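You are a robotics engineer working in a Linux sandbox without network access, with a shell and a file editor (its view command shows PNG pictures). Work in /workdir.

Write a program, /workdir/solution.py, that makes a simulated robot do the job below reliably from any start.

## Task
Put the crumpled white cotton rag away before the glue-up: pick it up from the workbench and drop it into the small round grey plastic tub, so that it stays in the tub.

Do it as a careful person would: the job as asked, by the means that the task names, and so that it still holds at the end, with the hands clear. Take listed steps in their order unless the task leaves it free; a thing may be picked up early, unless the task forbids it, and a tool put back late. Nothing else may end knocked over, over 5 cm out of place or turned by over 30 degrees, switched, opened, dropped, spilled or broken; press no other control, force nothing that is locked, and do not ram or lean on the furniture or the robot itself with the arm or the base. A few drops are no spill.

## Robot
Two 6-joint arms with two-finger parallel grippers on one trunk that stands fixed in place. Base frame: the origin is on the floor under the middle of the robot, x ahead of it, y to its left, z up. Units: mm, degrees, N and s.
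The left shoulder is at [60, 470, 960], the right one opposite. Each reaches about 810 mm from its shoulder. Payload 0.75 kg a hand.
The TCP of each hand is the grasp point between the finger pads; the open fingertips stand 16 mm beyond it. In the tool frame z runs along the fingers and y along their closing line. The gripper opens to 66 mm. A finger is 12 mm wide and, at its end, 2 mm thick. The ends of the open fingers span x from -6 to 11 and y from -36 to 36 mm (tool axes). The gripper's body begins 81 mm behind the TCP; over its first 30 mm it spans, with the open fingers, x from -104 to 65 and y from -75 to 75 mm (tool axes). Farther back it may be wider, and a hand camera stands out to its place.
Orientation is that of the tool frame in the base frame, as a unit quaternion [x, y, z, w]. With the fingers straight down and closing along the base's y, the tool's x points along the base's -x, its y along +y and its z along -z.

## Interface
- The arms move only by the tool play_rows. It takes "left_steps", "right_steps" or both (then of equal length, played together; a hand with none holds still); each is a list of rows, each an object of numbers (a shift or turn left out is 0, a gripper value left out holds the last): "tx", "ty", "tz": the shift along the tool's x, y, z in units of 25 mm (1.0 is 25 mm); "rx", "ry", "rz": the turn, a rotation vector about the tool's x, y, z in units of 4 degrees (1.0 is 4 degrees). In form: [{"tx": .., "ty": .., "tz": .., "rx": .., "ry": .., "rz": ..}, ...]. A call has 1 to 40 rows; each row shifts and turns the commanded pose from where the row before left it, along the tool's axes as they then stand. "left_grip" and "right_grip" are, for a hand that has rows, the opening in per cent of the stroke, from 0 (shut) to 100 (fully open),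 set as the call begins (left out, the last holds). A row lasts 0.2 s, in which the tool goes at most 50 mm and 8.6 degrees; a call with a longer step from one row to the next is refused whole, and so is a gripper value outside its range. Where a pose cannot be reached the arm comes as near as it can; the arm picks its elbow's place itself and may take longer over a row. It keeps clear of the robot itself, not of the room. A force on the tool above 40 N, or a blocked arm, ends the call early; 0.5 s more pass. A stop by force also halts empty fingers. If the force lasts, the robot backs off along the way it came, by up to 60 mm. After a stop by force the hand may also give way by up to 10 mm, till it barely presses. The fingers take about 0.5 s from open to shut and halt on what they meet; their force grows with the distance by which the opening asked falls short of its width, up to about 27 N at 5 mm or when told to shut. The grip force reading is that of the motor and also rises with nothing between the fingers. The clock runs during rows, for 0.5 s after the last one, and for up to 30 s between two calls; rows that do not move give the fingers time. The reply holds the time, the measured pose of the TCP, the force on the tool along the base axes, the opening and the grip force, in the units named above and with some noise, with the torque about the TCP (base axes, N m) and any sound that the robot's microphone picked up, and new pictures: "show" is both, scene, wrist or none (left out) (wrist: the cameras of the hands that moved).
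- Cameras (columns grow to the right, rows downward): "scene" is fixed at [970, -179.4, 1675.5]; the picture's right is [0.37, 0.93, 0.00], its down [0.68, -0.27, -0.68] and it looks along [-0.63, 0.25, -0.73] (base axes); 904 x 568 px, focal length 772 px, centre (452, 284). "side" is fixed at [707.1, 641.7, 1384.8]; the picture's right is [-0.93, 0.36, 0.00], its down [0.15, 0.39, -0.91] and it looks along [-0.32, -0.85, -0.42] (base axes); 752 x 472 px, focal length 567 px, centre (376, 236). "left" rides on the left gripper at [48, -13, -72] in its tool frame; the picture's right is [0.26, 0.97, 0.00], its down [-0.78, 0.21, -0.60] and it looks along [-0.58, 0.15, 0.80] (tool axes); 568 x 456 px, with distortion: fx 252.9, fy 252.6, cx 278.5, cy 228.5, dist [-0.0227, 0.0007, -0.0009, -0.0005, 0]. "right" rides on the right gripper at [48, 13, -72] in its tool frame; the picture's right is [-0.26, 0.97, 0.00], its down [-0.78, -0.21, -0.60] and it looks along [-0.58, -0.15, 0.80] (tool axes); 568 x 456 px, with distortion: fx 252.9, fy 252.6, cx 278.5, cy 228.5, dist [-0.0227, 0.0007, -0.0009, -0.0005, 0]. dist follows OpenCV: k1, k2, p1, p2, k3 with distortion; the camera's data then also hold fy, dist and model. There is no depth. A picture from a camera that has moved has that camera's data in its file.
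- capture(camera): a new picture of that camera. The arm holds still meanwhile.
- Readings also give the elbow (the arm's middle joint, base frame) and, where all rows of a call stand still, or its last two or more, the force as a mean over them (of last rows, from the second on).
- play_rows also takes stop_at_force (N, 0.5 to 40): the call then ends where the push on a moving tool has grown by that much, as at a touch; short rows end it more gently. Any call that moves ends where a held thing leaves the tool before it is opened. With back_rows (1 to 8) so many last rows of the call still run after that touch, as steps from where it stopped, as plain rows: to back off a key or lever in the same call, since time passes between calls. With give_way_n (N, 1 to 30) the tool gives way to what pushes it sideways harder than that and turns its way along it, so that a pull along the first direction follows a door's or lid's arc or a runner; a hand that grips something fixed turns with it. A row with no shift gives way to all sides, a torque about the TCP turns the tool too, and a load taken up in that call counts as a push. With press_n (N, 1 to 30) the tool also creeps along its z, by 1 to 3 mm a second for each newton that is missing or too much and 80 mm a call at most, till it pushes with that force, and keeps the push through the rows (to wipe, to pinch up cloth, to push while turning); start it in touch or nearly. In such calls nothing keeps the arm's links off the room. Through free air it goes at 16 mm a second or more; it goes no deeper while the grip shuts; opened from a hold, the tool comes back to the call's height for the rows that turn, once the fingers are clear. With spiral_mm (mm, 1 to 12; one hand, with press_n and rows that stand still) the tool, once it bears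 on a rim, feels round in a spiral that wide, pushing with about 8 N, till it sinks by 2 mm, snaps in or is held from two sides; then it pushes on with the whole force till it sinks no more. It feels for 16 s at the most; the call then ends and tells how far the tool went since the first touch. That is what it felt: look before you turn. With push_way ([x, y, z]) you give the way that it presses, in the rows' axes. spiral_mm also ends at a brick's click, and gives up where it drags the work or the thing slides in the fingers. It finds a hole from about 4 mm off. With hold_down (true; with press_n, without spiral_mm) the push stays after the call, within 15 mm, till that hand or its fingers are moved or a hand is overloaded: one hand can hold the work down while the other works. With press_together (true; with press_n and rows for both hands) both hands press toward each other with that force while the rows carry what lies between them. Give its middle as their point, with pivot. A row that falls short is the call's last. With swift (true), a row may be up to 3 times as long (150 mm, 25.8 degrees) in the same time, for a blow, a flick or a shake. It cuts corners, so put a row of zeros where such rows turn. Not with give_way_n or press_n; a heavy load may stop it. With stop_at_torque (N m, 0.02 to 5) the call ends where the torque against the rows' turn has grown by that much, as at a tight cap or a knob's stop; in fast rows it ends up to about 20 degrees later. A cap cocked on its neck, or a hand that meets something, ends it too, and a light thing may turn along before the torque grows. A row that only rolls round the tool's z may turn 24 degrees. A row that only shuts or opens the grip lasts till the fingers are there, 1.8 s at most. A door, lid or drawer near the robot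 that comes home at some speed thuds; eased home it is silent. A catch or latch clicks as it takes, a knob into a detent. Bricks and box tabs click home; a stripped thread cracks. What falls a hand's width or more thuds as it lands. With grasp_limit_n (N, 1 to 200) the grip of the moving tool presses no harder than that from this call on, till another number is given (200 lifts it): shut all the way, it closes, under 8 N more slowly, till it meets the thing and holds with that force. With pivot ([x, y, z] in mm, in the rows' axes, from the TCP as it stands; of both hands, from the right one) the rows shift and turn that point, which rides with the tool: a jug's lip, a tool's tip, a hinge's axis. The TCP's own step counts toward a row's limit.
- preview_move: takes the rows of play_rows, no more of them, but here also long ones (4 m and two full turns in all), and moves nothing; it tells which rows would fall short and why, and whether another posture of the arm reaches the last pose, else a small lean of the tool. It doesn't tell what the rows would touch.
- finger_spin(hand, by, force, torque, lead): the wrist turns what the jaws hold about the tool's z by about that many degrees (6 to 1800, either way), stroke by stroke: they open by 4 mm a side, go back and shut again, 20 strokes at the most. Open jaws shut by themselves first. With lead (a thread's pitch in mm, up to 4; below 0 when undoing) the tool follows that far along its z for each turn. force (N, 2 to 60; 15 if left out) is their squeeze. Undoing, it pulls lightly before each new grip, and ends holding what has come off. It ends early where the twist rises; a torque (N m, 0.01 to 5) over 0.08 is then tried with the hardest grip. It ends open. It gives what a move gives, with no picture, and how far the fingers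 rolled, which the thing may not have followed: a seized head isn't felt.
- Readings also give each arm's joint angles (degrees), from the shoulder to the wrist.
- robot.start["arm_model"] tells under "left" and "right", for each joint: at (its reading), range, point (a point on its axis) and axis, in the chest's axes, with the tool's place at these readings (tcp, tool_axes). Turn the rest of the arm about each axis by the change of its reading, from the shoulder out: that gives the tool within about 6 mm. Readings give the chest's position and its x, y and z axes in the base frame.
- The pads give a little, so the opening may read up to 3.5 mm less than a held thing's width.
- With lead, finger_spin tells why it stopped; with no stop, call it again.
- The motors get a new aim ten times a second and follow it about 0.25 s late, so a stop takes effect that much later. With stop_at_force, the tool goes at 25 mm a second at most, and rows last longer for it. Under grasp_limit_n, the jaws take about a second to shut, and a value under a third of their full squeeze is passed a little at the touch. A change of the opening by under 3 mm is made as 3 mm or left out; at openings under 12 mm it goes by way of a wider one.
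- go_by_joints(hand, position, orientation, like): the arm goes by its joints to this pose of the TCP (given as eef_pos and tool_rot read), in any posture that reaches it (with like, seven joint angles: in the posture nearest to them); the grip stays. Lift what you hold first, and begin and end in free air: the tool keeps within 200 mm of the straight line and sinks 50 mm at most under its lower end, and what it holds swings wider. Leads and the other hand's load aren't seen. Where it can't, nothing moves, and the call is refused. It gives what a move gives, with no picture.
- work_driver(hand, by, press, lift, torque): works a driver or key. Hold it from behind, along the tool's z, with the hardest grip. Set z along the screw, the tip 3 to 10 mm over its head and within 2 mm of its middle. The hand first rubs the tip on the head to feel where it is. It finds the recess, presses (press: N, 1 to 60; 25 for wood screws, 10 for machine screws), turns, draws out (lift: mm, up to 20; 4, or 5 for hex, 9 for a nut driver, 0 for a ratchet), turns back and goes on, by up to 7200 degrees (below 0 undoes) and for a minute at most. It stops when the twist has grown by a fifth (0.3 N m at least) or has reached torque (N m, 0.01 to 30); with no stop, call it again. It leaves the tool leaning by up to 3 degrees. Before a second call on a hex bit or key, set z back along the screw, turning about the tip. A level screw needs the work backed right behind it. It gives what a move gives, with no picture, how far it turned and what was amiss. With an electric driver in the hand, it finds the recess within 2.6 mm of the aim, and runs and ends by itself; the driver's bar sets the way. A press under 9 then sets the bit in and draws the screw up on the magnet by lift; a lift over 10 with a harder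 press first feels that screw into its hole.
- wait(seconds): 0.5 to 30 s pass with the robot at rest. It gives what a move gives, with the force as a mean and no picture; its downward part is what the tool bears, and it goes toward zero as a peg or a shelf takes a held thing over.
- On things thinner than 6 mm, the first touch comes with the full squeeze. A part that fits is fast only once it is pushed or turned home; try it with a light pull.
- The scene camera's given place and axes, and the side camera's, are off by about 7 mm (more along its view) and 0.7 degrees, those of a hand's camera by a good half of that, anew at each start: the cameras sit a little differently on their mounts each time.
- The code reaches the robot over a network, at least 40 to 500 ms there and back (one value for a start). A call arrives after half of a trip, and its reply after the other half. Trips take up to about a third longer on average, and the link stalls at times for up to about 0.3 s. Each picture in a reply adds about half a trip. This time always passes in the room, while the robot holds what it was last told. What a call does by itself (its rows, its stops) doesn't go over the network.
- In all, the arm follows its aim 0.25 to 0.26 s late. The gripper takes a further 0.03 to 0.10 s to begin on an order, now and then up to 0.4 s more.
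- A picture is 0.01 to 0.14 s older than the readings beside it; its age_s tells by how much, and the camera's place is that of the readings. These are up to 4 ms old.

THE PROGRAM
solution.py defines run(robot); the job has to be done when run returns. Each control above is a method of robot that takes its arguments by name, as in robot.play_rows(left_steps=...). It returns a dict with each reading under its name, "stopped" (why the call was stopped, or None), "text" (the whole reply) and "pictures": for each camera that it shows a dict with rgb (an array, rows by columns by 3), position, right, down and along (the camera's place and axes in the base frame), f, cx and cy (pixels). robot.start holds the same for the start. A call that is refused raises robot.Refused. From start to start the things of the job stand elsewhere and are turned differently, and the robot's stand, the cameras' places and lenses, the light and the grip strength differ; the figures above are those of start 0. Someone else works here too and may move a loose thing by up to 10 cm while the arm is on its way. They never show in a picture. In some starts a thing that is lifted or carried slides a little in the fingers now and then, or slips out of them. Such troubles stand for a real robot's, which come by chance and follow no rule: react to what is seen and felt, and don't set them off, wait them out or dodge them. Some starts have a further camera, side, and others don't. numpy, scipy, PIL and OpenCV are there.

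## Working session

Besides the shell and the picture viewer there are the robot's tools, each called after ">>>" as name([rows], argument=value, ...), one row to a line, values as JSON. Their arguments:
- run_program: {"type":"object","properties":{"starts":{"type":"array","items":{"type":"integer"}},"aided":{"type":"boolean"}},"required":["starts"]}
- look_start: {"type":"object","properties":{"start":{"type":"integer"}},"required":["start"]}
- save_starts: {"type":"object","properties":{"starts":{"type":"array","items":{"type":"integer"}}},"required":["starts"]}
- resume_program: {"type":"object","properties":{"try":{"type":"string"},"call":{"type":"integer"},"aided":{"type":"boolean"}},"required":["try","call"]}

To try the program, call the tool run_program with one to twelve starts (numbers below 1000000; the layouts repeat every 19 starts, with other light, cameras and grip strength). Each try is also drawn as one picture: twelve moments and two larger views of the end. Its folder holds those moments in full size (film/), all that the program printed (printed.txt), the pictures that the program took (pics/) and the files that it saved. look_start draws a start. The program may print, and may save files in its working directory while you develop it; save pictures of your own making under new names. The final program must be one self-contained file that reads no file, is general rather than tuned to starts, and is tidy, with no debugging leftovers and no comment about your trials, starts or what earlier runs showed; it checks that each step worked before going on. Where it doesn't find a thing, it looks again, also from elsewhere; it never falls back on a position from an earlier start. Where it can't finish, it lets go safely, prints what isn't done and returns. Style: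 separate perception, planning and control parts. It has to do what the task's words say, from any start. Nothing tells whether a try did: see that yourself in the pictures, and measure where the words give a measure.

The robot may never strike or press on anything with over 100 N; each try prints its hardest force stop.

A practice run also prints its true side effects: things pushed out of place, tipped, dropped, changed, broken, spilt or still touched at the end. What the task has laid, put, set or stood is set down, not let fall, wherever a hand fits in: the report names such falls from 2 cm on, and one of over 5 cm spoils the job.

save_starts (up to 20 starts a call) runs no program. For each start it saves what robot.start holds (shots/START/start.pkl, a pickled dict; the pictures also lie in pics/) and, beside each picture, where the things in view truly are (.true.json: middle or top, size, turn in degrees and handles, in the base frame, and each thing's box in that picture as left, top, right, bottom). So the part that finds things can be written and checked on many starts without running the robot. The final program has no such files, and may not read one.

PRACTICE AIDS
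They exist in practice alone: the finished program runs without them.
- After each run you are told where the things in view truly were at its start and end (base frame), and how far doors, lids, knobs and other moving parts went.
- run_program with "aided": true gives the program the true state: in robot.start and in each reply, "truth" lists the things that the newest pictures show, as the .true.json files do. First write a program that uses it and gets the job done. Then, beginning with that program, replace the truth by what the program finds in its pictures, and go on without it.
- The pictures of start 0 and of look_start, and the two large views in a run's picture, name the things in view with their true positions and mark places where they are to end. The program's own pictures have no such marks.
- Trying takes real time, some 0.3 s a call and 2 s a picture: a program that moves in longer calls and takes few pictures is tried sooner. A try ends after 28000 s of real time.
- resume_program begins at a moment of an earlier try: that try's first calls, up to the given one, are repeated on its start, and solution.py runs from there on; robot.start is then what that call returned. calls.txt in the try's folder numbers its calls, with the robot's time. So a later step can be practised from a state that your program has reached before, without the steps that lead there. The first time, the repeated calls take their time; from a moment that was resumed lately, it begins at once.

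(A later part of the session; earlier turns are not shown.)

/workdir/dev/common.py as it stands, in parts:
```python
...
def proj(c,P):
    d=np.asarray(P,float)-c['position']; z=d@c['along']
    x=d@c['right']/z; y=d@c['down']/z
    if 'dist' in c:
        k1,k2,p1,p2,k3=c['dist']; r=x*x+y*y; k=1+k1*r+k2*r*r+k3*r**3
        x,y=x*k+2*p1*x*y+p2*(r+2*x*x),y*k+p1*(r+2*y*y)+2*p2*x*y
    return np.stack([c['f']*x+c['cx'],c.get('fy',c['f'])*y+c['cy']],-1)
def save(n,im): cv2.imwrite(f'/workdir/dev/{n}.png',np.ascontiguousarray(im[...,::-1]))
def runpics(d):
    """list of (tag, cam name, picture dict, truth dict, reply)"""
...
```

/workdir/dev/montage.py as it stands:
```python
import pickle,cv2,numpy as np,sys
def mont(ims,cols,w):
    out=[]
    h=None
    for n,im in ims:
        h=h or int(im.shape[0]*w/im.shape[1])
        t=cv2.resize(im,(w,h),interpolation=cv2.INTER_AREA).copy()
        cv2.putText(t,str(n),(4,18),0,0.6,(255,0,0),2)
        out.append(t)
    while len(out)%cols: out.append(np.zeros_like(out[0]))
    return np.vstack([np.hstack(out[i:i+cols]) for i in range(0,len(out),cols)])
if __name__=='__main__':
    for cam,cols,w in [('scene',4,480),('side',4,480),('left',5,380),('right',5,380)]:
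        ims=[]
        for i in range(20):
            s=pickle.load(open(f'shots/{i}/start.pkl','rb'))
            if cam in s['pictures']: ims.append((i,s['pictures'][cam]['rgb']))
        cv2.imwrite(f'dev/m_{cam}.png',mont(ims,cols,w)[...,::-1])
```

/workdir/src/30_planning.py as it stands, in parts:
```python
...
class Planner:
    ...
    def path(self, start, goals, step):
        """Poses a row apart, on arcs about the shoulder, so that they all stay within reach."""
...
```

>>> run_program(starts=[0,6,18,31], aided=true)

```text
start 0: the program ran to its end; ended at 67 s after 29 calls; force stops 0; side effects: none; picture: runs/011_start0/film.png
truly, at the start (base frame, mm): cotton rag middle [684.0, 117.0, 910.0], its own corners [[767.0, 98.0, 901.0], [660.0, 55.0, 901.0], [625.0, 62.0, 903.0], [651.0, 153.0, 901.0]], 44% lying open; duct end cap middle [464.0, -127.0, 933.0], turned 42.0 degrees; tape measure middle [600.0, -300.0, 933.0], turned -140.0 degrees
truly, at the end (base frame, mm): cotton rag middle [467.0, -132.0, 920.0], its own corners [[459.0, -146.0, 905.0], [443.0, -164.0, 905.0], [415.0, -144.0, 917.0], [456.0, -93.0, 908.0]], 28% lying open; duct end cap middle [464.0, -127.0, 933.0], turned 42.0 degrees; tape measure middle [600.0, -300.0, 933.0], turned -140.0 degrees
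The rag lies in the tub.

start 6: the program ran to its end; ended at 60 s after 30 calls; force stops 0; side effects: none; picture: runs/011_start6/film.png
truly, at the start (base frame, mm): cotton rag middle [684.0, 67.0, 910.0], its own corners [[767.0, 48.0, 901.0], [660.0, 5.0, 901.0], [625.0, 12.0, 903.0], [651.0, 103.0, 901.0]], 44% lying open; duct end cap middle [583.0, -62.0, 933.0], turned -98.0 degrees
truly, at the end (base frame, mm): cotton rag middle [594.0, -65.0, 922.0], its own corners [[597.0, -112.0, 913.0], [623.0, -91.0, 909.0], [598.0, -92.0, 905.0], [562.0, -19.0, 905.0]], 24% lying open; duct end cap middle [583.0, -62.0, 933.0], turned -98.0 degrees
The rag lies in the tub.

start 18: the program ran to its end; ended at 504 s after 295 calls; force stops 4, the hardest at 40 N; side effects: none; picture: runs/011_start18/film.png
truly, at the start (base frame, mm): cotton rag middle [684.0, 117.0, 910.0], its own corners [[767.0, 98.0, 901.0], [660.0, 56.0, 901.0], [625.0, 63.0, 903.0], [651.0, 153.0, 901.0]], 44% lying open; duct end cap middle [487.0, 39.0, 933.0], turned 38.0 degrees; glue brush middle [600.0, -620.0, 993.0], turned 179.0 degrees; beech tenon middle [588.0, -473.0, 906.0], turned 93.0 degrees; beech tenon middle [588.0, -506.0, 906.0], turned -46.0 degrees; beech tenon middle [588.0, -546.0, 906.0], turned 12.0 degrees; beech tenon middle [588.0, -579.0, 906.0], turned -27.0 degrees; brush tin middle [600.0, -640.0, 945.0], turned -180.0 degrees; tape measure middle [600.0, -300.0, 933.0], turned -140.0 degrees
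truly, at the end (base frame, mm): cotton rag middle [480.0, 66.0, 924.0], its own corners [[450.0, 125.0, 970.0], [470.0, 90.0, 905.0], [432.0, 49.0, 907.0], [431.0, 57.0, 905.0]], 32% lying open; duct end cap middle [478.0, 59.0, 933.0], turned 36.0 degrees; glue brush middle [600.0, -620.0, 993.0], turned 179.0 degrees; beech tenon middle [588.0, -473.0, 906.0], turned 93.0 degrees; beech tenon middle [588.0, -506.0, 906.0], turned -46.0 degrees; beech tenon middle [588.0, -546.0, 906.0], turned 12.0 degrees; beech tenon middle [588.0, -579.0, 906.0], turned -27.0 degrees; brush tin middle [600.0, -640.0, 945.0], turned -180.0 degrees; tape measure middle [600.0, -300.0, 933.0], turned -140.0 degrees
Setback: the left arm stopped: stopped in row 6 (left hand): the force on the tool passed its limit at 40 N (the readings are from after the stop); the commanded pose is now the measured one.
Setback: the left arm stopped: stopped in row 22 (left hand): the force on the tool passed its limit at 40 N (the readings are from after the stop); the commanded pose is now the measured one.
Setback: the fingers came up empty.
Setback: the fingers came up empty.
Setback: the rag was not found.
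Setback: the rag was not found.
Setback: the rag was not where the hand looked.
Setback: the rag was not where the hand looked.
Setback: the rag was not where the hand looked.
Setback: the rag was not where the hand looked.
Setback: the rag was not where the hand looked.
Not done: the rag lies partly over the tub's rim.

start 31: the program ran to its end; ended at 185 s after 85 calls; force stops 0; side effects: none; picture: runs/011_start31/film.png
truly, at the start (base frame, mm): cotton rag middle [684.0, 117.0, 910.0], its own corners [[767.0, 98.0, 901.0], [660.0, 56.0, 901.0], [625.0, 63.0, 903.0], [651.0, 153.0, 901.0]], 44% lying open; duct end cap middle [468.0, -50.0, 933.0], turned 87.0 degrees; tape measure middle [600.0, -300.0, 933.0], turned -140.0 degrees
truly, at the end (base frame, mm): cotton rag middle [466.0, -61.0, 926.0], its own corners [[410.0, -96.0, 968.0], [420.0, -63.0, 910.0], [445.0, -17.0, 907.0], [515.0, -52.0, 905.0]], 26% lying open; duct end cap middle [468.0, -50.0, 933.0], turned 87.0 degrees; tape measure middle [600.0, -300.0, 933.0], turned -140.0 degrees
Setback: the fingers came up empty.
Setback: the fingers came up empty.
The rag lies in the tub.
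```

```bash
cd /workdir/runs; cat 011_start0/trace.txt | cut -c1-200; echo; head -130 011_start18/trace.txt | cut -c1-200
```

```text
start TRUE rag [684.0, 117.0, 910.0] top 939.0 tub [464.0, -127.0] corners [(377, 901), (267, 901), (248, 903), (337, 901)]
   cap scene search_tub/views_from_everywhere TRUE rag [684.0, 117.0, 910.0] top 939.0 tub [464.0, -127.0] corners [(377, 901), (267, 901), (248, 903), (337, 901)]
       find_tub scene -> [ 451. -125.  966.] tilt [0.1 0.4] seen 0.99
   cap scene search_rag/views_from_everywhere TRUE rag [684.0, 117.0, 910.0] top 939.0 tub [464.0, -127.0] corners [(377, 901), (267, 901), (248, 903), (337, 901)]
       find_tub scene -> [ 451. -125.  966.] tilt [0.1 0.4] seen 0.99
       find_rag scene -> [662. 111. 915.] area 7908 score 0.92
r 10 pick_from_bench/aim/close_look_at_tub/stand_by t 5.4 cmd [ 279. -277. 1130.] err [ 1.  2. -3.] lean 0 F [10. 10.  9.] w 66.0  
l 19 pick_from_bench/aim/close_look_at_tub t 10.0 cmd [ 412.  -65. 1045.] err [-1.  0. 10.] lean 42 F [ 1. -2.  6.] w 66.0  
   cap left pick_from_bench/aim/close_look_at_tub TRUE rag [684.0, 117.0, 910.0] top 939.0 tub [464.0, -127.0] corners [(377, 901), (267, 901), (248, 903), (337, 901)]
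       find_tub left -> [ 467. -112.  958.] tilt [2.6 1.9] seen 0.90
   cap scene pick_from_bench/aim/learn_correction TRUE rag [684.0, 117.0, 910.0] top 939.0 tub [464.0, -127.0] corners [(377, 901), (267, 901), (248, 903), (337, 901)]
       find_tub scene -> [ 451. -125.  966.] tilt [0.1 0.4] seen 1.00
   cap side pick_from_bench/aim/learn_correction TRUE rag [684.0, 117.0, 910.0] top 939.0 tub [464.0, -127.0] corners [(377, 901), (267, 901), (248, 903), (337, 901)]
       find_tub side -> [ 466. -128.  965.] tilt [-0.2  0.1] seen 0.93
   cap right pick_from_bench/aim/learn_correction TRUE rag [684.0, 117.0, 910.0] top 939.0 tub [464.0, -127.0] corners [(377, 901), (267, 901), (248, 903), (337, 901)]
       find_tub right -> [ 465. -132.  962.] tilt [0.9 1.2] seen 1.00
l 6 pick_from_bench/rise t 14.3 cmd [ 412.  -65. 1150.] err [-1.  2.  2.] lean 48 F [-15.  23. -13.] w 66.0  
l 18 pick_from_bench t 18.7 cmd [ 597.  149. 1005.] err [ 1. -1.  0.] lean 40 F [ 9. -5.  6.] w 66.0  
   cap scene pick_from_bench/follow_tub TRUE rag [684.0, 117.0, 910.0] top 939.0 tub [464.0, -127.0] corners [(377, 901), (267, 901), (248, 903), (337, 901)]
       find_tub scene -> [ 451. -125.  966.] tilt [0.1 0.4] seen 1.00
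   cap left pick_from_bench TRUE rag [684.0, 117.0, 910.0] top 939.0 tub [464.0, -127.0] corners [(377, 901), (267, 901), (248, 903), (337, 901)]
       find_tub left -> None
       find_rag left -> [664. 135. 915.] area 8976 score 1.00
l 5 pick_from_bench/pinch t 21.6 cmd [ 668.  132. 1005.] err [-2. -0.  1.] lean 43 F [-27.  14.  -7.] w 66.0  
l 10 pick_from_bench/pinch t 24.4 cmd [668. 132. 907.] err [-0. -1.  9.] lean 35 F [-27.  15.   1.] w 66.0  
l 2 pick_from_bench/pinch/grip t 26.8 cmd [668. 132. 907.] err [ 1. -2.  9.] lean 35 F [-10.   4.   6.] w 3.6  
l 17 pick_from_bench/pinch t 31.2 cmd [ 654.  140. 1150.] err [  6.  -2. -30.] lean 58 F [ 0. -2. -7.] w 3.6  
l 13 put_in_tub t 34.8 cmd [ 447.  -84. 1150.] err [  4.  -3. -18.] lean 57 F [ 13. -18.   7.] w 3.6  
   cap scene put_in_tub/follow_tub TRUE rag [461.0, -111.0, 1113.0] top 1159.0 tub [464.0, -127.0] corners [(38, 1045), (14, 1080), (40, 1084), (56, 1124)]
       find_tub scene -> [ 455. -126.  965.] tilt [0.  0.2] seen 0.83
l 6 put_in_tub t 37.4 cmd [ 447.  -84. 1063.] err [1. 1. 5.] lean 49 F [ 5. -5.  7.] w 3.6  
l 26 put_in_tub t 43.4 cmd [ 473. -121.  983.] err [-1. -0.  2.] lean 49 F [-19.  26.  -5.] w 3.6  
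l 2 put_in_tub/let_go/grip t 45.7 cmd [ 473. -121.  983.] err [-1. -0.  2.] lean 49 F [ 5. -8.  2.] w 41.6  
l 9 put_in_tub/let_go/rise t 48.3 cmd [ 450.  -87. 1150.] err [  4.  -5. -29.] lean 58 F [ 2. -1. -7.] w 41.6  
l 2 put_in_tub/let_go/grip t 50.1 cmd [ 450.  -87. 1150.] err [  4.  -5. -28.] lean 58 F [-4.  5. -3.] w 65.6  
   cap scene inspect/follow_tub TRUE rag [467.0, -132.0, 920.0] top 947.0 tub [464.0, -127.0] corners [(20, 905), (43, 905), (52, 917), (35, 908)]
       find_tub scene -> [ 451. -125.  965.] tilt [0.1 0.3] seen 0.93
l 9 inspect/close_look_at_tub/stand_by t 53.4 cmd [ 335.   76. 1130.] err [  5.  -5. -12.] lean 6 F [ 16. -24.  13.] w 65.6  
r 24 inspect/close_look_at_tub t 59.0 cmd [ 436. -139. 1130.] err [ 1.  0. -4.] lean 14 F [14. 12. 11.] w 66.0  
   cap right inspect/close_look_at_tub TRUE rag [467.0, -132.0, 920.0] top 947.0 tub [464.0, -127.0] corners [(20, 905), (43, 905), (52, 917), (35, 908)]
       find_tub right -> [ 455. -129.  960.] tilt [ -4.7 -10.3] seen 0.68
       look_into right -> Contents(filled=np.True_, overhang=None)
l 9 withdraw t 62.3 cmd [ 268.  113. 1152.] err [ 4. -5. -9.] lean 1 F [ 13. -20.  13.] w 65.6  
r 18 withdraw t 66.7 cmd [ 269. -108. 1151.] err [ 4.  4. -8.] lean 1 F [13. 20. 11.] w 66.0  

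start TRUE rag [684.0, 117.0, 910.0] top 939.0 tub [487.0, 39.0] corners [(286, 901), (174, 901), (140, 903), (200, 901)]
   cap scene search_tub/views_from_everywhere TRUE rag [684.0, 117.0, 910.0] top 939.0 tub [487.0, 39.0] corners [(286, 901), (174, 901), (140, 903), (200, 901)]
       find_tub scene -> [479.  43. 965.] tilt [0.1 0.3] seen 0.65
   cap scene search_rag/views_from_everywhere TRUE rag [684.0, 117.0, 910.0] top 939.0 tub [487.0, 39.0] corners [(286, 901), (174, 901), (140, 903), (200, 901)]
       find_tub scene -> [479.  43. 965.] tilt [0.1 0.3] seen 0.68
       find_rag scene -> [683. 114. 915.] area 10448 score 1.00
r 14 pick_from_bench/aim/close_look_at_tub/stand_by t 6.0 cmd [ 334. -135. 1130.] err [ 0.  1. -1.] lean 0 F [-11. -16. -14.] w 65.9  
l 17 pick_from_bench/aim/close_look_at_tub t 10.3 cmd [ 429.   94. 1045.] err [-1. -0.  4.] lean 42 F [ 1. -2.  7.] w 65.9  
   cap left pick_from_bench/aim/close_look_at_tub TRUE rag [684.0, 117.0, 910.0] top 939.0 tub [487.0, 39.0] corners [(286, 901), (174, 901), (140, 903), (200, 901)]
       find_tub left -> [491.  42. 959.] tilt [ 2.  -1.3] seen 0.97
   cap scene pick_from_bench/aim/learn_correction TRUE rag [684.0, 117.0, 910.0] top 939.0 tub [487.0, 39.0] corners [(286, 901), (174, 901), (140, 903), (200, 901)]
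       find_tub scene -> [485.  42. 965.] tilt [0.2 0.2] seen 0.72
   cap side pick_from_bench/aim/learn_correction TRUE rag [684.0, 117.0, 910.0] top 939.0 tub [487.0, 39.0] corners [(286, 901), (174, 901), (140, 903), (200, 901)]
       find_tub side -> [491.  31. 965.] tilt [-0.  0.] seen 0.78
   cap right pick_from_bench/aim/learn_correction TRUE rag [684.0, 117.0, 910.0] top 939.0 tub [487.0, 39.0] corners [(286, 901), (174, 901), (140, 903), (200, 901)]
       find_tub right -> [473.  41. 965.] tilt [2.2 1.7] seen 1.00
l 6 pick_from_bench/rise t 13.2 cmd [ 429.   94. 1150.] err [ 1.  2. -5.] lean 42 F [-7.  9. -9.] w 65.9  
l 14 pick_from_bench t 16.7 cmd [ 617.  151. 1005.] err [-1. -1.  7.] lean 40 F [ 3. -2.  7.] w 65.9  
   cap scene pick_from_bench/follow_tub TRUE rag [684.0, 117.0, 910.0] top 939.0 tub [487.0, 39.0] corners [(286, 901), (174, 901), (140, 903), (200, 901)]
       find_tub scene -> [479.  43. 965.] tilt [0.1 0.3] seen 0.68
   cap left pick_from_bench TRUE rag [684.0, 117.0, 910.0] top 939.0 tub [487.0, 39.0] corners [(286, 901), (174, 901), (140, 903), (200, 901)]
       find_tub left -> None
       find_rag left -> [675. 128. 915.] area 9680 score 1.00
l 5 pick_from_bench/pinch t 18.9 cmd [ 679.  126. 1005.] err [-3. -0.  0.] lean 47 F [-29.  15.  -7.] w 65.9  
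l 10 pick_from_bench/pinch t 21.8 cmd [679. 126. 907.] err [ 1. -1. 13.] lean 39 F [-25.  14.   4.] w 65.9  
l 1 pick_from_bench/pinch t 22.6 cmd [679. 126. 911.] err [ 1. -1.  9.] lean 39 F [-22.  13.   2.] w 65.9  
l 2 pick_from_bench/pinch/grip t 28.4 cmd [679. 126. 911.] err [1. 0. 7.] lean 39 F [-1.  0.  7.] w 3.0  
l 17 pick_from_bench/pinch t 30.1 cmd [ 654.  140. 1150.] err [  24.  -13. -208.] lean 58 F [-27.  15.  -3.] w 3.0 stopped in row 6 (left hand): the force on the tool passed its limit at 40 N (the rea
l 11 pick_from_bench/pinch/start_afresh t 31.4 cmd [ 654.  140. 1150.] err [  20.  -10. -201.] lean 58 F [-13.   7.   2.] w 3.0 stopped in row 4 (left hand): the force on the tool passed its limit at 
l go_by_joints pick_from_bench/pinch/start_afresh t 32.6 cmd [ 654.  140. 1150.] err [  20.  -10. -157.] lean 58 F [17. -9.  5.] w 3.0 stopped (left hand): the force on the tool passed its limit at 40
!! SETBACK the left arm stopped: stopped in row 6 (left hand): the force on the tool passed its limit at 40 N (the readings are from after the stop); the commanded pose is now the measured one
l 9 put_in_tub t 35.1 cmd [ 466.   66. 1150.] err [  27.   -9. -146.] lean 32 F [ 3. -2. -7.] w 3.0  ['stops so far: 3, the hardest at 40 N']
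   cap scene put_in_tub/follow_tub TRUE rag [534.0, 52.0, 955.0] top 1015.0 tub [487.0, 39.0] corners [(81, 901), (117, 901), (63, 962), (39, 1015)]
       find_tub scene -> [484.  42. 965.] tilt [0.1 0.1] seen 0.58
l 7 put_in_tub t 37.5 cmd [ 466.   66. 1060.] err [   8.    0. -112.] lean 19 F [ 8. -5.  7.] w 3.0  ['stops so far: 3, the hardest at 40 N']
l 26 put_in_tub t 42.4 cmd [498.  35. 980.] err [-26.  13. -57.] lean 19 F [ 18. -17.   9.] w 3.0 stopped in row 22 (left hand): the force on the tool passed its limit at 40 N (the readings are from a
l 9 put_in_tub/start_afresh t 44.9 cmd [ 485.   48. 1150.] err [  7.  -7. -81.] lean 38 F [ 11. -12.  -0.] w 3.0  ['stops so far: 4, the hardest at 40 N']
l go_by_joints put_in_tub/start_afresh t 45.8 cmd [ 485.   48. 1150.] err [  7.  -4. -35.] lean 38 F [ 1. -0. -9.] w 3.0  ['stops so far: 4, the hardest at 40 N']
!! SETBACK the left arm stopped: stopped in row 22 (left hand): the force on the tool passed its limit at 40 N (the readings are from after the stop); the commanded pose is now the measured one
l 2 put_in_tub t 46.8 cmd [ 466.   66. 1150.] err [  7.  -5. -31.] lean 32 F [ 2.  0. -8.] w 3.0  ['stops so far: 4, the hardest at 40 N']
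   cap scene put_in_tub/follow_tub TRUE rag [488.0, 50.0, 1051.0] top 1127.0 tub [478.0, 59.0] corners [(39, 992), (59, 960), (35, 1059), (33, 1124)]
       find_tub scene -> [476.  61. 965.] tilt [-0.   0.1] seen 0.57
l 1 put_in_tub t 48.0 cmd [ 457.   85. 1150.] err [  6.  -7. -30.] lean 27 F [ 7. -9. -3.] w 3.0  ['stops so far: 4, the hardest at 40 N']
   cap scene put_in_tub/follow_tub TRUE rag [472.0, 72.0, 1051.0] top 1128.0 tub [478.0, 59.0] corners [(58, 991), (14, 955), (57, 1061), (52, 1127)]
       find_tub scene -> [475.  61. 965.] tilt [-0.   0.1] seen 0.68
l 7 put_in_tub t 50.4 cmd [ 457.   85. 1060.] err [-1.  0. -2.] lean 14 F [ 2. -3.  6.] w 3.0  ['stops so far: 4, the hardest at 40 N']
l 26 put_in_tub t 56.2 cmd [489.  53. 980.] err [-1.  1. -8.] lean 14 F [-24.  22.  -9.] w 3.0  ['stops so far: 4, the hardest at 40 N']
l 2 put_in_tub/let_go/grip t 57.4 cmd [489.  53. 980.] err [-1.  0. -8.] lean 14 F [-23.  22.  -8.] w 42.1  ['stops so far: 4, the hardest at 40 N']
l 9 put_in_tub/let_go/rise t 59.9 cmd [ 489.   53. 1150.] err [  4.  -5. -38.] lean 37 F [ 2. -1. -6.] w 42.1  ['stops so far: 4, the hardest at 40 N']
l 2 put_in_tub/let_go/grip t 61.1 cmd [ 489.   53. 1150.] err [  4.  -6. -36.] lean 37 F [ 1. -0. -6.] w 65.9  ['stops so far: 4, the hardest at 40 N']
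   cap scene inspect/follow_tub TRUE rag [483.0, 68.0, 926.0] top 973.0 tub [478.0, 59.0] corners [(80, 960), (34, 905), (48, 908), (47, 905)]
       find_tub scene -> [471.  61. 965.] tilt [0.2 0.3] seen 0.56
l 24 inspect/close_look_at_tub t 66.8 cmd [ 441.  100. 1130.] err [  4.  -3. -21.] lean 19 F [ 18. -20.  13.] w 65.9  ['stops so far: 4, the hardest at 40 N']
   cap left inspect/close_look_at_tub TRUE rag [483.0, 68.0, 926.0] top 973.0 tub [478.0, 59.0] corners [(80, 960), (34, 905), (48, 908), (47, 905)]
       find_tub left -> [486.  66. 958.] tilt [-5.5 16.4] seen 0.79
       look_into left -> Contents(filled=np.True_, overhang=array([0.08715574, 0.9961947 , 0.        ]))
l 29 pick_from_rim/aim/close_look_at_tub t 74.1 cmd [ 434.  115. 1045.] err [-0. -0. -7.] lean 42 F [ 5. -6.  5.] w 65.9  ['stops so far: 4, the hardest at 40 N']
   cap left pick_from_rim/aim/close_look_at_tub TRUE rag [483.0, 68.0, 926.0] top 973.0 tub [478.0, 59.0] corners [(80, 960), (34, 905), (48, 908), (47, 905)]
       find_tub left -> [481.  61. 959.] tilt [ 2.7 -1.2] seen 0.74
   cap scene pick_from_rim/aim/learn_correction TRUE rag [483.0, 68.0, 926.0] top 973.0 tub [478.0, 59.0] corners [(80, 960), (34, 905), (48, 908), (47, 905)]
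       find_tub scene -> [475.  61. 965.] tilt [-0.   0.2] seen 0.64
   cap side pick_from_rim/aim/learn_correction TRUE rag [483.0, 68.0, 926.0] top 973.0 tub [478.0, 59.0] corners [(80, 960), (34, 905), (48, 908), (47, 905)]
       find_tub side -> [482.  51. 965.] tilt [-0.1  0.1] seen 0.62
   cap right pick_from_rim/aim/learn_correction TRUE rag [483.0, 68.0, 926.0] top 973.0 tub [478.0, 59.0] corners [(80, 960), (34, 905), (48, 908), (47, 905)]
       find_tub right -> [462.  59. 967.] tilt [3.  1.8] seen 0.78
l 6 pick_from_rim/pinch/rise t 77.2 cmd [ 434.  115. 1150.] err [  2.  -2. -18.] lean 42 F [-6.  5. -9.] w 42.1  ['stops so far: 4, the hardest at 40 N']
l 22 pick_from_rim/pinch t 82.2 cmd [ 482.   71. 1150.] err [ 0. -1. -8.] lean 34 F [-19.  20. -16.] w 42.1  ['stops so far: 4, the hardest at 40 N']
l 10 pick_from_rim/pinch t 84.9 cmd [ 482.   71. 1005.] err [-2.  1. -8.] lean 12 F [-23.  22.  -9.] w 42.1  ['stops so far: 4, the hardest at 40 N']
l 5 pick_from_rim/pinch t 86.5 cmd [482.  71. 960.] err [-2.  1. -6.] lean 7 F [-15.  14.  -3.] w 42.1  ['stops so far: 4, the hardest at 40 N']
l 2 pick_from_rim/pinch/grip t 87.8 cmd [482.  71. 960.] err [-1.  0. -6.] lean 7 F [-2.  0.  3.] w 0.0  ['stops so far: 4, the hardest at 40 N']
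l 14 pick_from_rim/pinch t 91.2 cmd [ 482.   71. 1150.] err [  6.  -6. -35.] lean 34 F [ 2. -1. -9.] w 0.0  ['stops so far: 4, the hardest at 40 N']
!! SETBACK the fingers came up empty
l 2 grip t 92.6 cmd [ 482.   71. 1150.] err [  4.  -4. -27.] lean 34 F [ -6.   4. -10.] w 65.6  ['stops so far: 4, the hardest at 40 N']
   cap scene inspect/follow_tub TRUE rag [482.0, 67.0, 925.0] top 975.0 tub [478.0, 59.0] corners [(75, 967), (33, 905), (47, 908), (47, 905)]
       find_tub scene -> [476.  62. 965.] tilt [0.1 0. ] seen 0.61
l 4 inspect/close_look_at_tub t 94.4 cmd [ 440.  101. 1130.] err [  6.  -4. -21.] lean 19 F [ 21. -19.  14.] w 65.6  ['stops so far: 4, the hardest at 40 N']
   cap left inspect/close_look_at_tub TRUE rag [482.0, 67.0, 925.0] top 975.0 tub [478.0, 59.0] corners [(75, 967), (33, 905), (47, 908), (47, 905)]
       find_tub left -> [486.  66. 958.] tilt [-6.4 16.8] seen 0.81
       look_into left -> Contents(filled=np.True_, overhang=array([-0.25881905,  0.96592583,  0.        ]))
l 29 pick_from_rim/aim/close_look_at_tub t 101.7 cmd [ 434.  116. 1045.] err [ 2. -1. -9.] lean 42 F [ 6. -5.  6.] w 65.6  ['stops so far: 4, the hardest at 40 N']
   cap left pick_from_rim/aim/close_look_at_tub TRUE rag [482.0, 67.0, 925.0] top 975.0 tub [478.0, 59.0] corners [(75, 967), (33, 905), (47, 908), (47, 905)]
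       find_tub left -> [479.  67. 963.] tilt [2.  0.5] seen 0.79
   cap scene pick_from_rim/aim/learn_correction TRUE rag [482.0, 67.0, 925.0] top 975.0 tub [478.0, 59.0] corners [(75, 967), (33, 905), (47, 908), (47, 905)]
       find_tub scene -> [476.  62. 965.] tilt [0.  0.1] seen 0.65
   cap side pick_from_rim/aim/learn_correction TRUE rag [482.0, 67.0, 925.0] top 975.0 tub [478.0, 59.0] corners [(75, 967), (33, 905), (47, 908), (47, 905)]
       find_tub side -> [482.  51. 965.] tilt [-0.2  0.1] seen 0.64
   cap right pick_from_rim/aim/learn_correction TRUE rag [482.0, 67.0, 925.0] top 975.0 tub [478.0, 59.0] corners [(75, 967), (33, 905), (47, 908), (47, 905)]
       find_tub right -> [462.  59. 967.] tilt [2.5 1.5] seen 0.79
l 6 pick_from_rim/pinch/rise t 104.8 cmd [ 434.  116. 1150.] err [  3.  -2. -25.] lean 42 F [-1.  2. -9.] w 41.6  ['stops so far: 4, the hardest at 40 N']
l 22 pick_from_rim/pinch t 109.9 cmd [ 476.   77. 1150.] err [-0. -1. -8.] lean 32 F [-20.  18. -17.] w 41.6  ['stops so far: 4, the hardest at 40 N']
l 10 pick_from_rim/pinch t 112.5 cmd [ 476.   77. 1005.] err [-2.  2. -8.] lean 10 F [-23.  21. -10.] w 41.6  ['stops so far: 4, the hardest at 40 N']
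l 5 pick_from_rim/pinch t 114.1 cmd [476.  77. 960.] err [-1.  1. -6.] lean 5 F [-8.  8.  2.] w 41.6  ['stops so far: 4, the hardest at 40 N']
l 2 pick_from_rim/pinch/grip t 115.4 cmd [476.  77. 960.] err [-1.  1. -7.] lean 5 F [-19.  17.  -4.] w 0.0  ['stops so far: 4, the hardest at 40 N']
l 14 pick_from_rim/pinch t 118.8 cmd [ 476.   77. 1150.] err [  4.  -3. -34.] lean 32 F [ 3. -2. -6.] w 0.0  ['stops so far: 4, the hardest at 40 N']
!! SETBACK the fingers came up empty
l 2 grip t 120.2 cmd [ 476.   77. 1150.] err [  5.  -3. -29.] lean 32 F [-4.  2. -9.] w 65.9  ['stops so far: 4, the hardest at 40 N']
   cap scene inspect/follow_tub TRUE rag [480.0, 66.0, 924.0] top 972.0 tub [478.0, 59.0] corners [(72, 970), (32, 905), (47, 907), (47, 905)]
       find_tub scene -> [476.  62. 965.] tilt [0. 0.] seen 0.67
l 3 inspect/close_look_at_tub t 121.7 cmd [ 440.  105. 1130.] err [  5.  -2. -18.] lean 18 F [ 16. -15.  11.] w 65.9  ['stops so far: 4, the hardest at 40 N']
   cap left inspect/close_look_at_tub TRUE rag [480.0, 66.0, 924.0] top 972.0 tub [478.0, 59.0] corners [(72, 970), (32, 905), (47, 907), (47, 905)]
       find_tub left -> [486.  66. 959.] tilt [-7.1 17. ] seen 0.85
       look_into left -> Contents(filled=np.True_, overhang=array([-0.5      ,  0.8660254,  0.       ]))
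l 23 stand_by t 127.3 cmd [ 319.  225. 1130.] err [  6.  -5. -13.] lean 0 F [ 13. -12.   8.] w 65.9  ['stops so far: 4, the hardest at 40 N']
   cap scene search_rag/views_from_everywhere TRUE rag [480.0, 66.0, 924.0] top 972.0 tub [478.0, 59.0] corners [(72, 970), (32, 905), (47, 907), (47, 905)]
       find_tub scene -> [475.  61. 965.] tilt [-0.1  0.2] seen 0.68
       find_rag scene -> None
   cap side search_rag/views_from_everywhere TRUE rag [480.0, 66.0, 924.0] top 972.0 tub [478.0, 59.0] corners [(72, 970), (32, 905), (47, 907), (47, 905)]
       find_tub side -> [482.  51. 965.] tilt [-0.2  0.1] seen 0.64
       find_rag side -> None
   cap left search_rag/views_from_everywhere TRUE rag [480.0, 66.0, 924.0] top 972.0 tub [478.0, 59.0] corners [(72, 970), (32, 905), (47, 907), (47, 905)]
       find_tub left -> [474.  58. 956.] tilt [1.  0.2] seen 0.75
       find_rag left -> None
   cap right search_rag/views_from_everywhere TRUE rag [480.0, 66.0, 924.0] top 972.0 tub [478.0, 59.0] corners [(72, 970), (32, 905), (47, 907), (47, 905)]
       find_tub right -> [461.  58. 968.] tilt [2.2 1.8] seen 0.79
       find_rag right -> None
l 7 search_rag/views_from_everywhere t 131.0 cmd [ 476.  255. 1130.] err [-1. -2. -6.] lean 2 F [-23.  11. -18.] w 65.9  ['stops so far: 4, the hardest at 40 N']
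   cap left search_rag/views_from_everywhere TRUE rag [480.0, 66.0, 924.0] top 972.0 tub [478.0, 59.0] corners [(72, 970), (32, 905), (47, 907), (47, 905)]
       find_tub left -> [467.  65. 965.] tilt [ 5.3 -5.2] seen 0.65
       find_rag left -> None
l 8 search_rag/views_from_everywhere t 133.8 cmd [ 369.  114. 1130.] err [  2.   1. -10.] lean 3 F [  9. -10.  10.] w 65.9  ['stops so far: 4, the hardest at 40 N']
   cap left search_rag/views_from_everywhere TRUE rag [480.0, 66.0, 924.0] top 972.0 tub [478.0, 59.0] corners [(72, 970), (32, 905), (47, 907), (47, 905)]
       find_tub left -> [480.  61. 959.] tilt [1. 0.] seen 0.86
       find_rag left -> None
l 12 search_rag/views_from_everywhere t 137.3 cmd [ 300.  397. 1130.] err [ 8. -2. -6.] lean 0 F [12. -4.  8.] w 65.9  ['stops so far: 4, the hardest at 40 N']
   cap left search_rag/views_from_everywhere TRUE rag [480.0, 66.0, 924.0] top 972.0 tub [478.0, 59.0] corners [(72, 970), (32, 905), (47, 907), (47, 905)]
       find_tub left -> None
       find_rag left -> None
l 11 search_rag/views_from_everywhere t 140.7 cmd [ 301.  187. 1152.] err [ 1.  3. -3.] lean 1 F [-12.  14. -14.] w 65.9  ['stops so far: 4, the hardest at 40 N']
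r 4 search_rag/views_from_everywhere t 142.2 cmd [ 348. -213. 1130.] err [-0.  5. -4.] lean 0 F [13. 12. 10.] w 65.9  ['stops so far: 4, the hardest at 40 N']
   cap right search_rag/views_from_everywhere TRUE rag [480.0, 66.0, 924.0] top 972.0 tub [478.0, 59.0] corners [(72, 970), (32, 905), (47, 907), (47, 905)]
```

View /workdir/runs/011_start18/film.png

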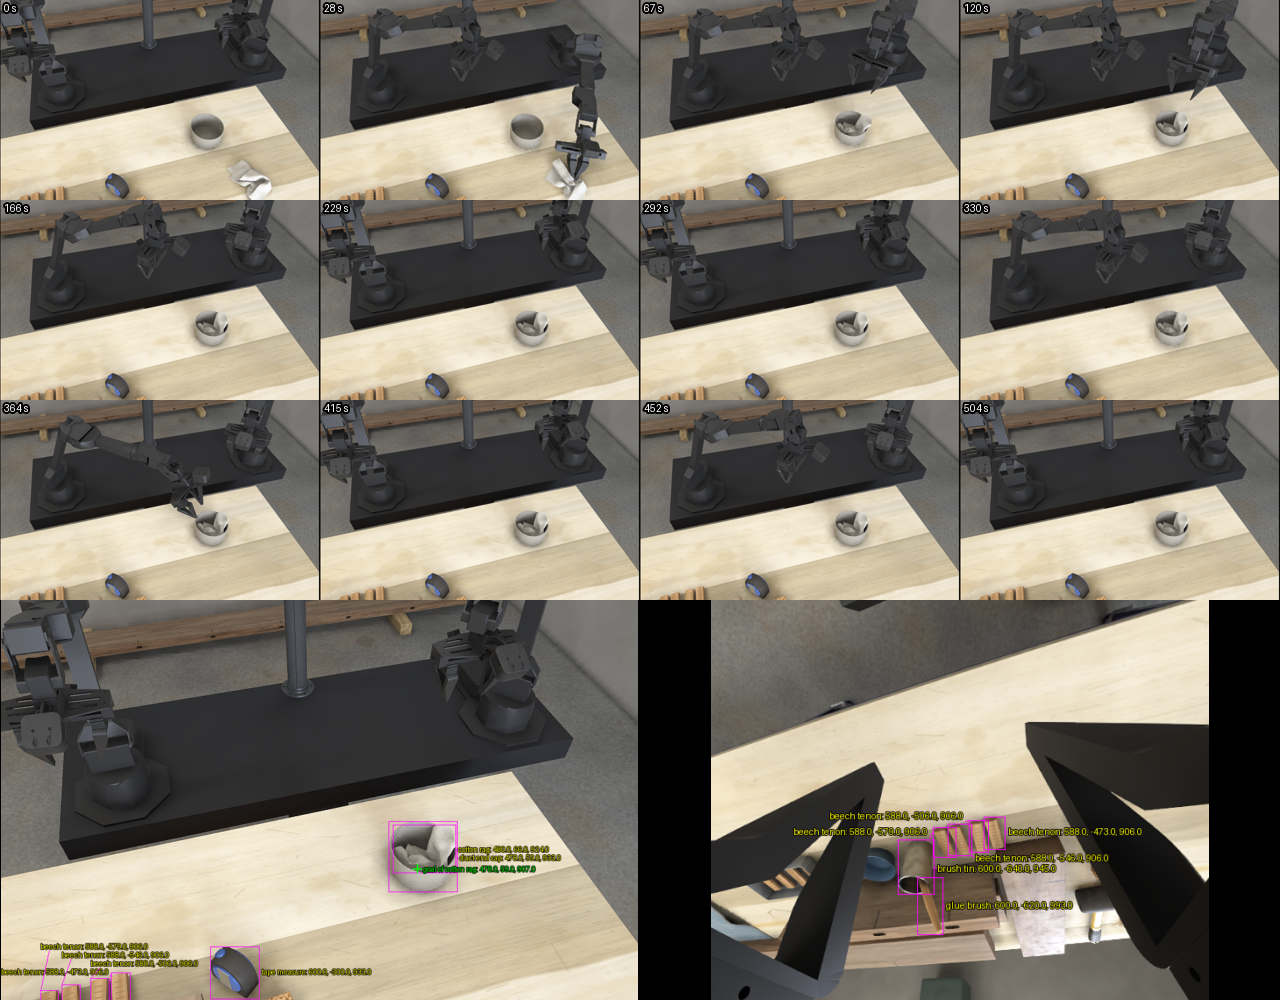

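```bash
cd /workdir/runs; grep -v -E "learn_correction|find_tub (scene|side)" 011_start31/trace.txt | cut -c1-190 | head -48; grep -E "^l |TRUE" 011_start6/trace.txt | cut -c1-190 | tail -16
cd ../dev; cat > v_run.py <<'EOF'
from common import *
# v_run.py dir filter... : crops about the tub
ims=[]
d='/workdir/runs/'+sys.argv[1]
for tag,c,p,tr,rep in runpics(d):
    if not any(f in tag+':'+c for f in sys.argv[2:]): continue
    im=p['rgb']
    if c in('scene','side') and 'duct end cap' in tr:
        q=proj(p,np.array(tr['duct end cap']['centre'])+[0,0,50]).astype(int); im=np.pad(im,((300,300),(300,300),(0,0)))[q[1]+300-152:q[1]+300+152,q[0]+300-190:q[0]+300+190]
    ims.append((os.path.basename(p['file'])[:-4]+' '+tag[-22:],cv2.resize(im,(568,456))))
save('a',mont(ims[:12],4,450))
EOF
python3 v_run.py 011_start31 pick_from_bench:left put_in_tub inspect pick_from_rim/aim/close
```

```text
start TRUE rag [684.0, 117.0, 910.0] top 939.0 tub [468.0, -50.0] corners [(334, 901), (219, 901), (193, 903), (273, 901)]
   cap scene search_tub/views_from_everywhere TRUE rag [684.0, 117.0, 910.0] top 939.0 tub [468.0, -50.0] corners [(334, 901), (219, 901), (193, 903), (273, 901)]
   cap scene search_rag/views_from_everywhere TRUE rag [684.0, 117.0, 910.0] top 939.0 tub [468.0, -50.0] corners [(334, 901), (219, 901), (193, 903), (273, 901)]
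       find_rag scene -> [667. 126. 915.] area 7820 score 1.00
r 10 pick_from_bench/aim/close_look_at_tub/stand_by t 4.9 cmd [ 308. -208. 1130.] err [ 1.  2. -4.] lean 0 F [10. 12.  9.] w 66.1  
l 19 pick_from_bench/aim/close_look_at_tub t 9.4 cmd [ 422.   16. 1045.] err [-0. -1. -9.] lean 42 F [ 10. -14.   5.] w 66.1  
   cap left pick_from_bench/aim/close_look_at_tub TRUE rag [684.0, 117.0, 910.0] top 939.0 tub [468.0, -50.0] corners [(334, 901), (219, 901), (193, 903), (273, 901)]
       find_tub left -> [466. -52. 973.] tilt [-2.6  1.6] seen 0.96
       find_tub right -> [461. -32. 969.] tilt [ 2.3 -0.9] seen 1.00
l 6 pick_from_bench/rise t 13.0 cmd [ 422.   16. 1150.] err [-3.  2.  3.] lean 42 F [-13.  17. -13.] w 66.1  
l 16 pick_from_bench t 16.9 cmd [ 601.  163. 1005.] err [ 0. -0. -5.] lean 40 F [13. -8.  5.] w 66.1  
   cap scene pick_from_bench/follow_tub TRUE rag [684.0, 117.0, 910.0] top 939.0 tub [468.0, -50.0] corners [(334, 901), (219, 901), (193, 903), (273, 901)]
   cap left pick_from_bench TRUE rag [684.0, 117.0, 910.0] top 939.0 tub [468.0, -50.0] corners [(334, 901), (219, 901), (193, 903), (273, 901)]
       find_tub left -> None
       find_rag left -> [686. 114. 915.] area 13132 score 0.94
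l 7 pick_from_bench/pinch t 19.7 cmd [ 690.  112. 1005.] err [-1.  2. -1.] lean 52 F [-29.  16.  -7.] w 66.1  
l 10 pick_from_bench/pinch t 22.3 cmd [690. 112. 907.] err [-0. -0. 17.] lean 45 F [-23.  13.   6.] w 65.8  
l 1 pick_from_bench/pinch t 23.2 cmd [690. 112. 915.] err [-1.  0.  9.] lean 45 F [-26.  15.   2.] w 65.8  
l 2 pick_from_bench/pinch/grip t 25.7 cmd [690. 112. 915.] err [-1. -3.  8.] lean 45 F [ 4. -3.  7.] w 3.9  
l 17 pick_from_bench/pinch t 30.2 cmd [ 651.  134. 1150.] err [  6.  -3. -27.] lean 58 F [ 26. -15.  10.] w 3.9  
l 11 put_in_tub t 33.1 cmd [ 444.  -25. 1150.] err [  4.   0. -19.] lean 44 F [ 19. -25.  12.] w 3.9  
   cap scene put_in_tub/follow_tub TRUE rag [443.0, -13.0, 1100.0] top 1136.0 tub [468.0, -50.0] corners [(15, 1048), (27, 1071), (48, 1061), (103, 1123)]
l 7 put_in_tub t 35.6 cmd [ 444.  -25. 1060.] err [1. 3. 7.] lean 34 F [ 4. -4.  8.] w 3.9  
l 26 put_in_tub t 41.4 cmd [472. -60. 980.] err [-2.  2. -0.] lean 34 F [-20.  25.  -8.] w 3.9  
l 2 put_in_tub/let_go/grip t 42.7 cmd [472. -60. 980.] err [-2.  1.  0.] lean 34 F [  7. -10.   6.] w 41.7  
l 9 put_in_tub/let_go/rise t 45.4 cmd [ 472.  -60. 1150.] err [  3.  -4. -22.] lean 55 F [ 16. -23.  10.] w 41.7  
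l 2 put_in_tub/let_go/grip t 46.7 cmd [ 472.  -60. 1150.] err [  3.  -5. -22.] lean 55 F [ 21. -27.  13.] w 65.8  
   cap scene inspect/follow_tub TRUE rag [466.0, -42.0, 921.0] top 953.0 tub [468.0, -50.0] corners [(32, 905), (35, 905), (51, 918), (53, 939)]
l 10 inspect/close_look_at_tub/stand_by t 49.7 cmd [ 325.  129. 1130.] err [ 4. -2. -8.] lean 0 F [ 14. -19.  11.] w 65.8  
r 25 inspect/close_look_at_tub t 55.4 cmd [ 428.  -91. 1130.] err [-1. -1.  5.] lean 18 F [-14. -16. -13.] w 66.1  
   cap right inspect/close_look_at_tub TRUE rag [466.0, -42.0, 921.0] top 953.0 tub [468.0, -50.0] corners [(32, 905), (35, 905), (51, 918), (53, 939)]
       find_tub right -> [468. -45. 950.] tilt [-15.6  14.2] seen 0.78
       look_into right -> Contents(filled=np.True_, overhang=array([-0.25881905,  0.96592583,  0.        ]))
r 29 pick_from_rim/aim/close_look_at_tub t 62.6 cmd [ 418.  -97. 1045.] err [-1. -1.  3.] lean 42 F [5. 3. 4.] w 66.1  
   cap right pick_from_rim/aim/close_look_at_tub TRUE rag [466.0, -42.0, 921.0] top 953.0 tub [468.0, -50.0] corners [(32, 905), (35, 905), (51, 918), (53, 939)]
       find_tub right -> [472. -45. 968.] tilt [ 0.7 -3.4] seen 0.97
       find_tub left -> [472. -51. 972.] tilt [-1.8  0.9] seen 0.86
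r 6 pick_from_rim/pinch/rise t 66.1 cmd [ 418.  -97. 1150.] err [-1. -0. -4.] lean 42 F [-6. -6. -7.] w 42.0  
r 15 pick_from_rim/pinch t 69.7 cmd [ 470.  -35. 1150.] err [-3. -2.  4.] lean 40 F [-18. -15. -14.] w 42.0  
r 10 pick_from_rim/pinch t 72.4 cmd [ 470.  -35. 1005.] err [ 0. -3.  6.] lean 17 F [-19. -20.  -9.] w 42.0  
r 6 pick_from_rim/pinch t 74.3 cmd [470. -35. 950.] err [ 1. -2.  5.] lean 11 F [ -9. -10.  -1.] w 42.0  
r 2 pick_from_rim/pinch/grip t 76.1 cmd [470. -35. 950.] err [ 0. -1.  3.] lean 11 F [-20. -20.   0.] w 2.0  
r 14 pick_from_rim/pinch t 79.7 cmd [ 470.  -35. 1150.] err [  3.   2. -18.] lean 40 F [16. 15.  7.] w 1.7  
r 16 put_in_tub t 83.5 cmd [ 448.  -70. 1150.] err [ 2. -0. -8.] lean 28 F [-4. -5. -8.] w 1.7  
   cap scene put_in_tub/follow_tub TRUE rag [457.0, -69.0, 1065.0] top 1141.0 tub [468.0, -50.0] corners [(82, 1022), (17, 970), (49, 1051), (27, 1120)]
r 7 put_in_tub t 85.9 cmd [ 448.  -70. 1060.] err [ 0. -3.  5.] lean 15 F [-17. -18. -12.] w 1.7  
r 26 put_in_tub t 91.8 cmd [479. -38. 980.] err [-1. -3.  4.] lean 15 F [-20. -20.  -8.] w 1.7  
r 2 put_in_tub/let_go/grip t 93.1 cmd [479. -38. 980.] err [-0. -3.  4.] lean 15 F [-20. -19.  -7.] w 41.7  
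l 6 pick_from_bench/pinch t 18.4 cmd [ 679.   64. 1005.] err [-2. -2. -4.] lean 58 F [-25.  17.  -3.] w 66.0  
l 10 pick_from_bench/pinch t 21.0 cmd [679.  64. 907.] err [ 1. -2. 13.] lean 51 F [-25.  17.   4.] w 65.9  
l 1 pick_from_bench/pinch t 21.8 cmd [679.  64. 911.] err [ 1. -2.  9.] lean 51 F [-18.  12.   4.] w 66.0  
l 2 pick_from_bench/pinch/grip t 24.2 cmd [679.  64. 911.] err [ 1. -2.  7.] lean 51 F [-14.   9.   3.] w 4.0  
l 18 pick_from_bench/pinch t 28.5 cmd [ 629.   97. 1150.] err [  7.  -5. -31.] lean 58 F [ 1. -2. -7.] w 3.8  
l 6 put_in_tub t 30.4 cmd [ 536.  -16. 1150.] err [  9.  -1. -23.] lean 67 F [ 20. -20.   8.] w 3.8  
   cap scene put_in_tub/follow_tub TRUE rag [555.0, -15.0, 1101.0] top 1137.0 tub [583.0, -62.0] corners [(14, 1080), (27, 1064), (51, 1056), (118, 1114)]
l 6 put_in_tub t 32.5 cmd [ 563.  -43. 1081.] err [ 0.  3. -1.] lean 67 F [-18.  19.  -5.] w 3.8  
l 26 put_in_tub t 38.3 cmd [ 594.  -75. 1001.] err [-2. -1.  1.] lean 67 F [-24.  24.  -4.] w 3.8  
l 2 put_in_tub/let_go/grip t 39.5 cmd [ 594.  -75. 1001.] err [-2. -1.  1.] lean 67 F [-17.  16.  -0.] w 41.9  
l 9 put_in_tub/let_go/rise t 41.9 cmd [ 552.  -33. 1150.] err [  5.  -5. -31.] lean 67 F [-1.  1. -8.] w 41.9  
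l 2 put_in_tub/let_go/grip t 43.1 cmd [ 552.  -33. 1150.] err [  5.  -4. -27.] lean 67 F [ 3. -4. -5.] w 65.9  
   cap scene inspect/follow_tub TRUE rag [594.0, -65.0, 922.0] top 957.0 tub [583.0, -62.0] corners [(52, 913), (49, 909), (34, 905), (48, 905)]
l 8 inspect/close_look_at_tub/stand_by t 45.8 cmd [ 426.   96. 1130.] err [  5.  -4. -12.] lean 16 F [ 2. -2. -4.] w 65.9  
   cap right inspect/close_look_at_tub TRUE rag [594.0, -65.0, 922.0] top 957.0 tub [583.0, -62.0] corners [(52, 913), (49, 909), (34, 905), (48, 905)]
l 12 withdraw t 55.1 cmd [ 261.  127. 1151.] err [ 3. -4. -7.] lean 1 F [ 6. -8.  2.] w 65.9  
```

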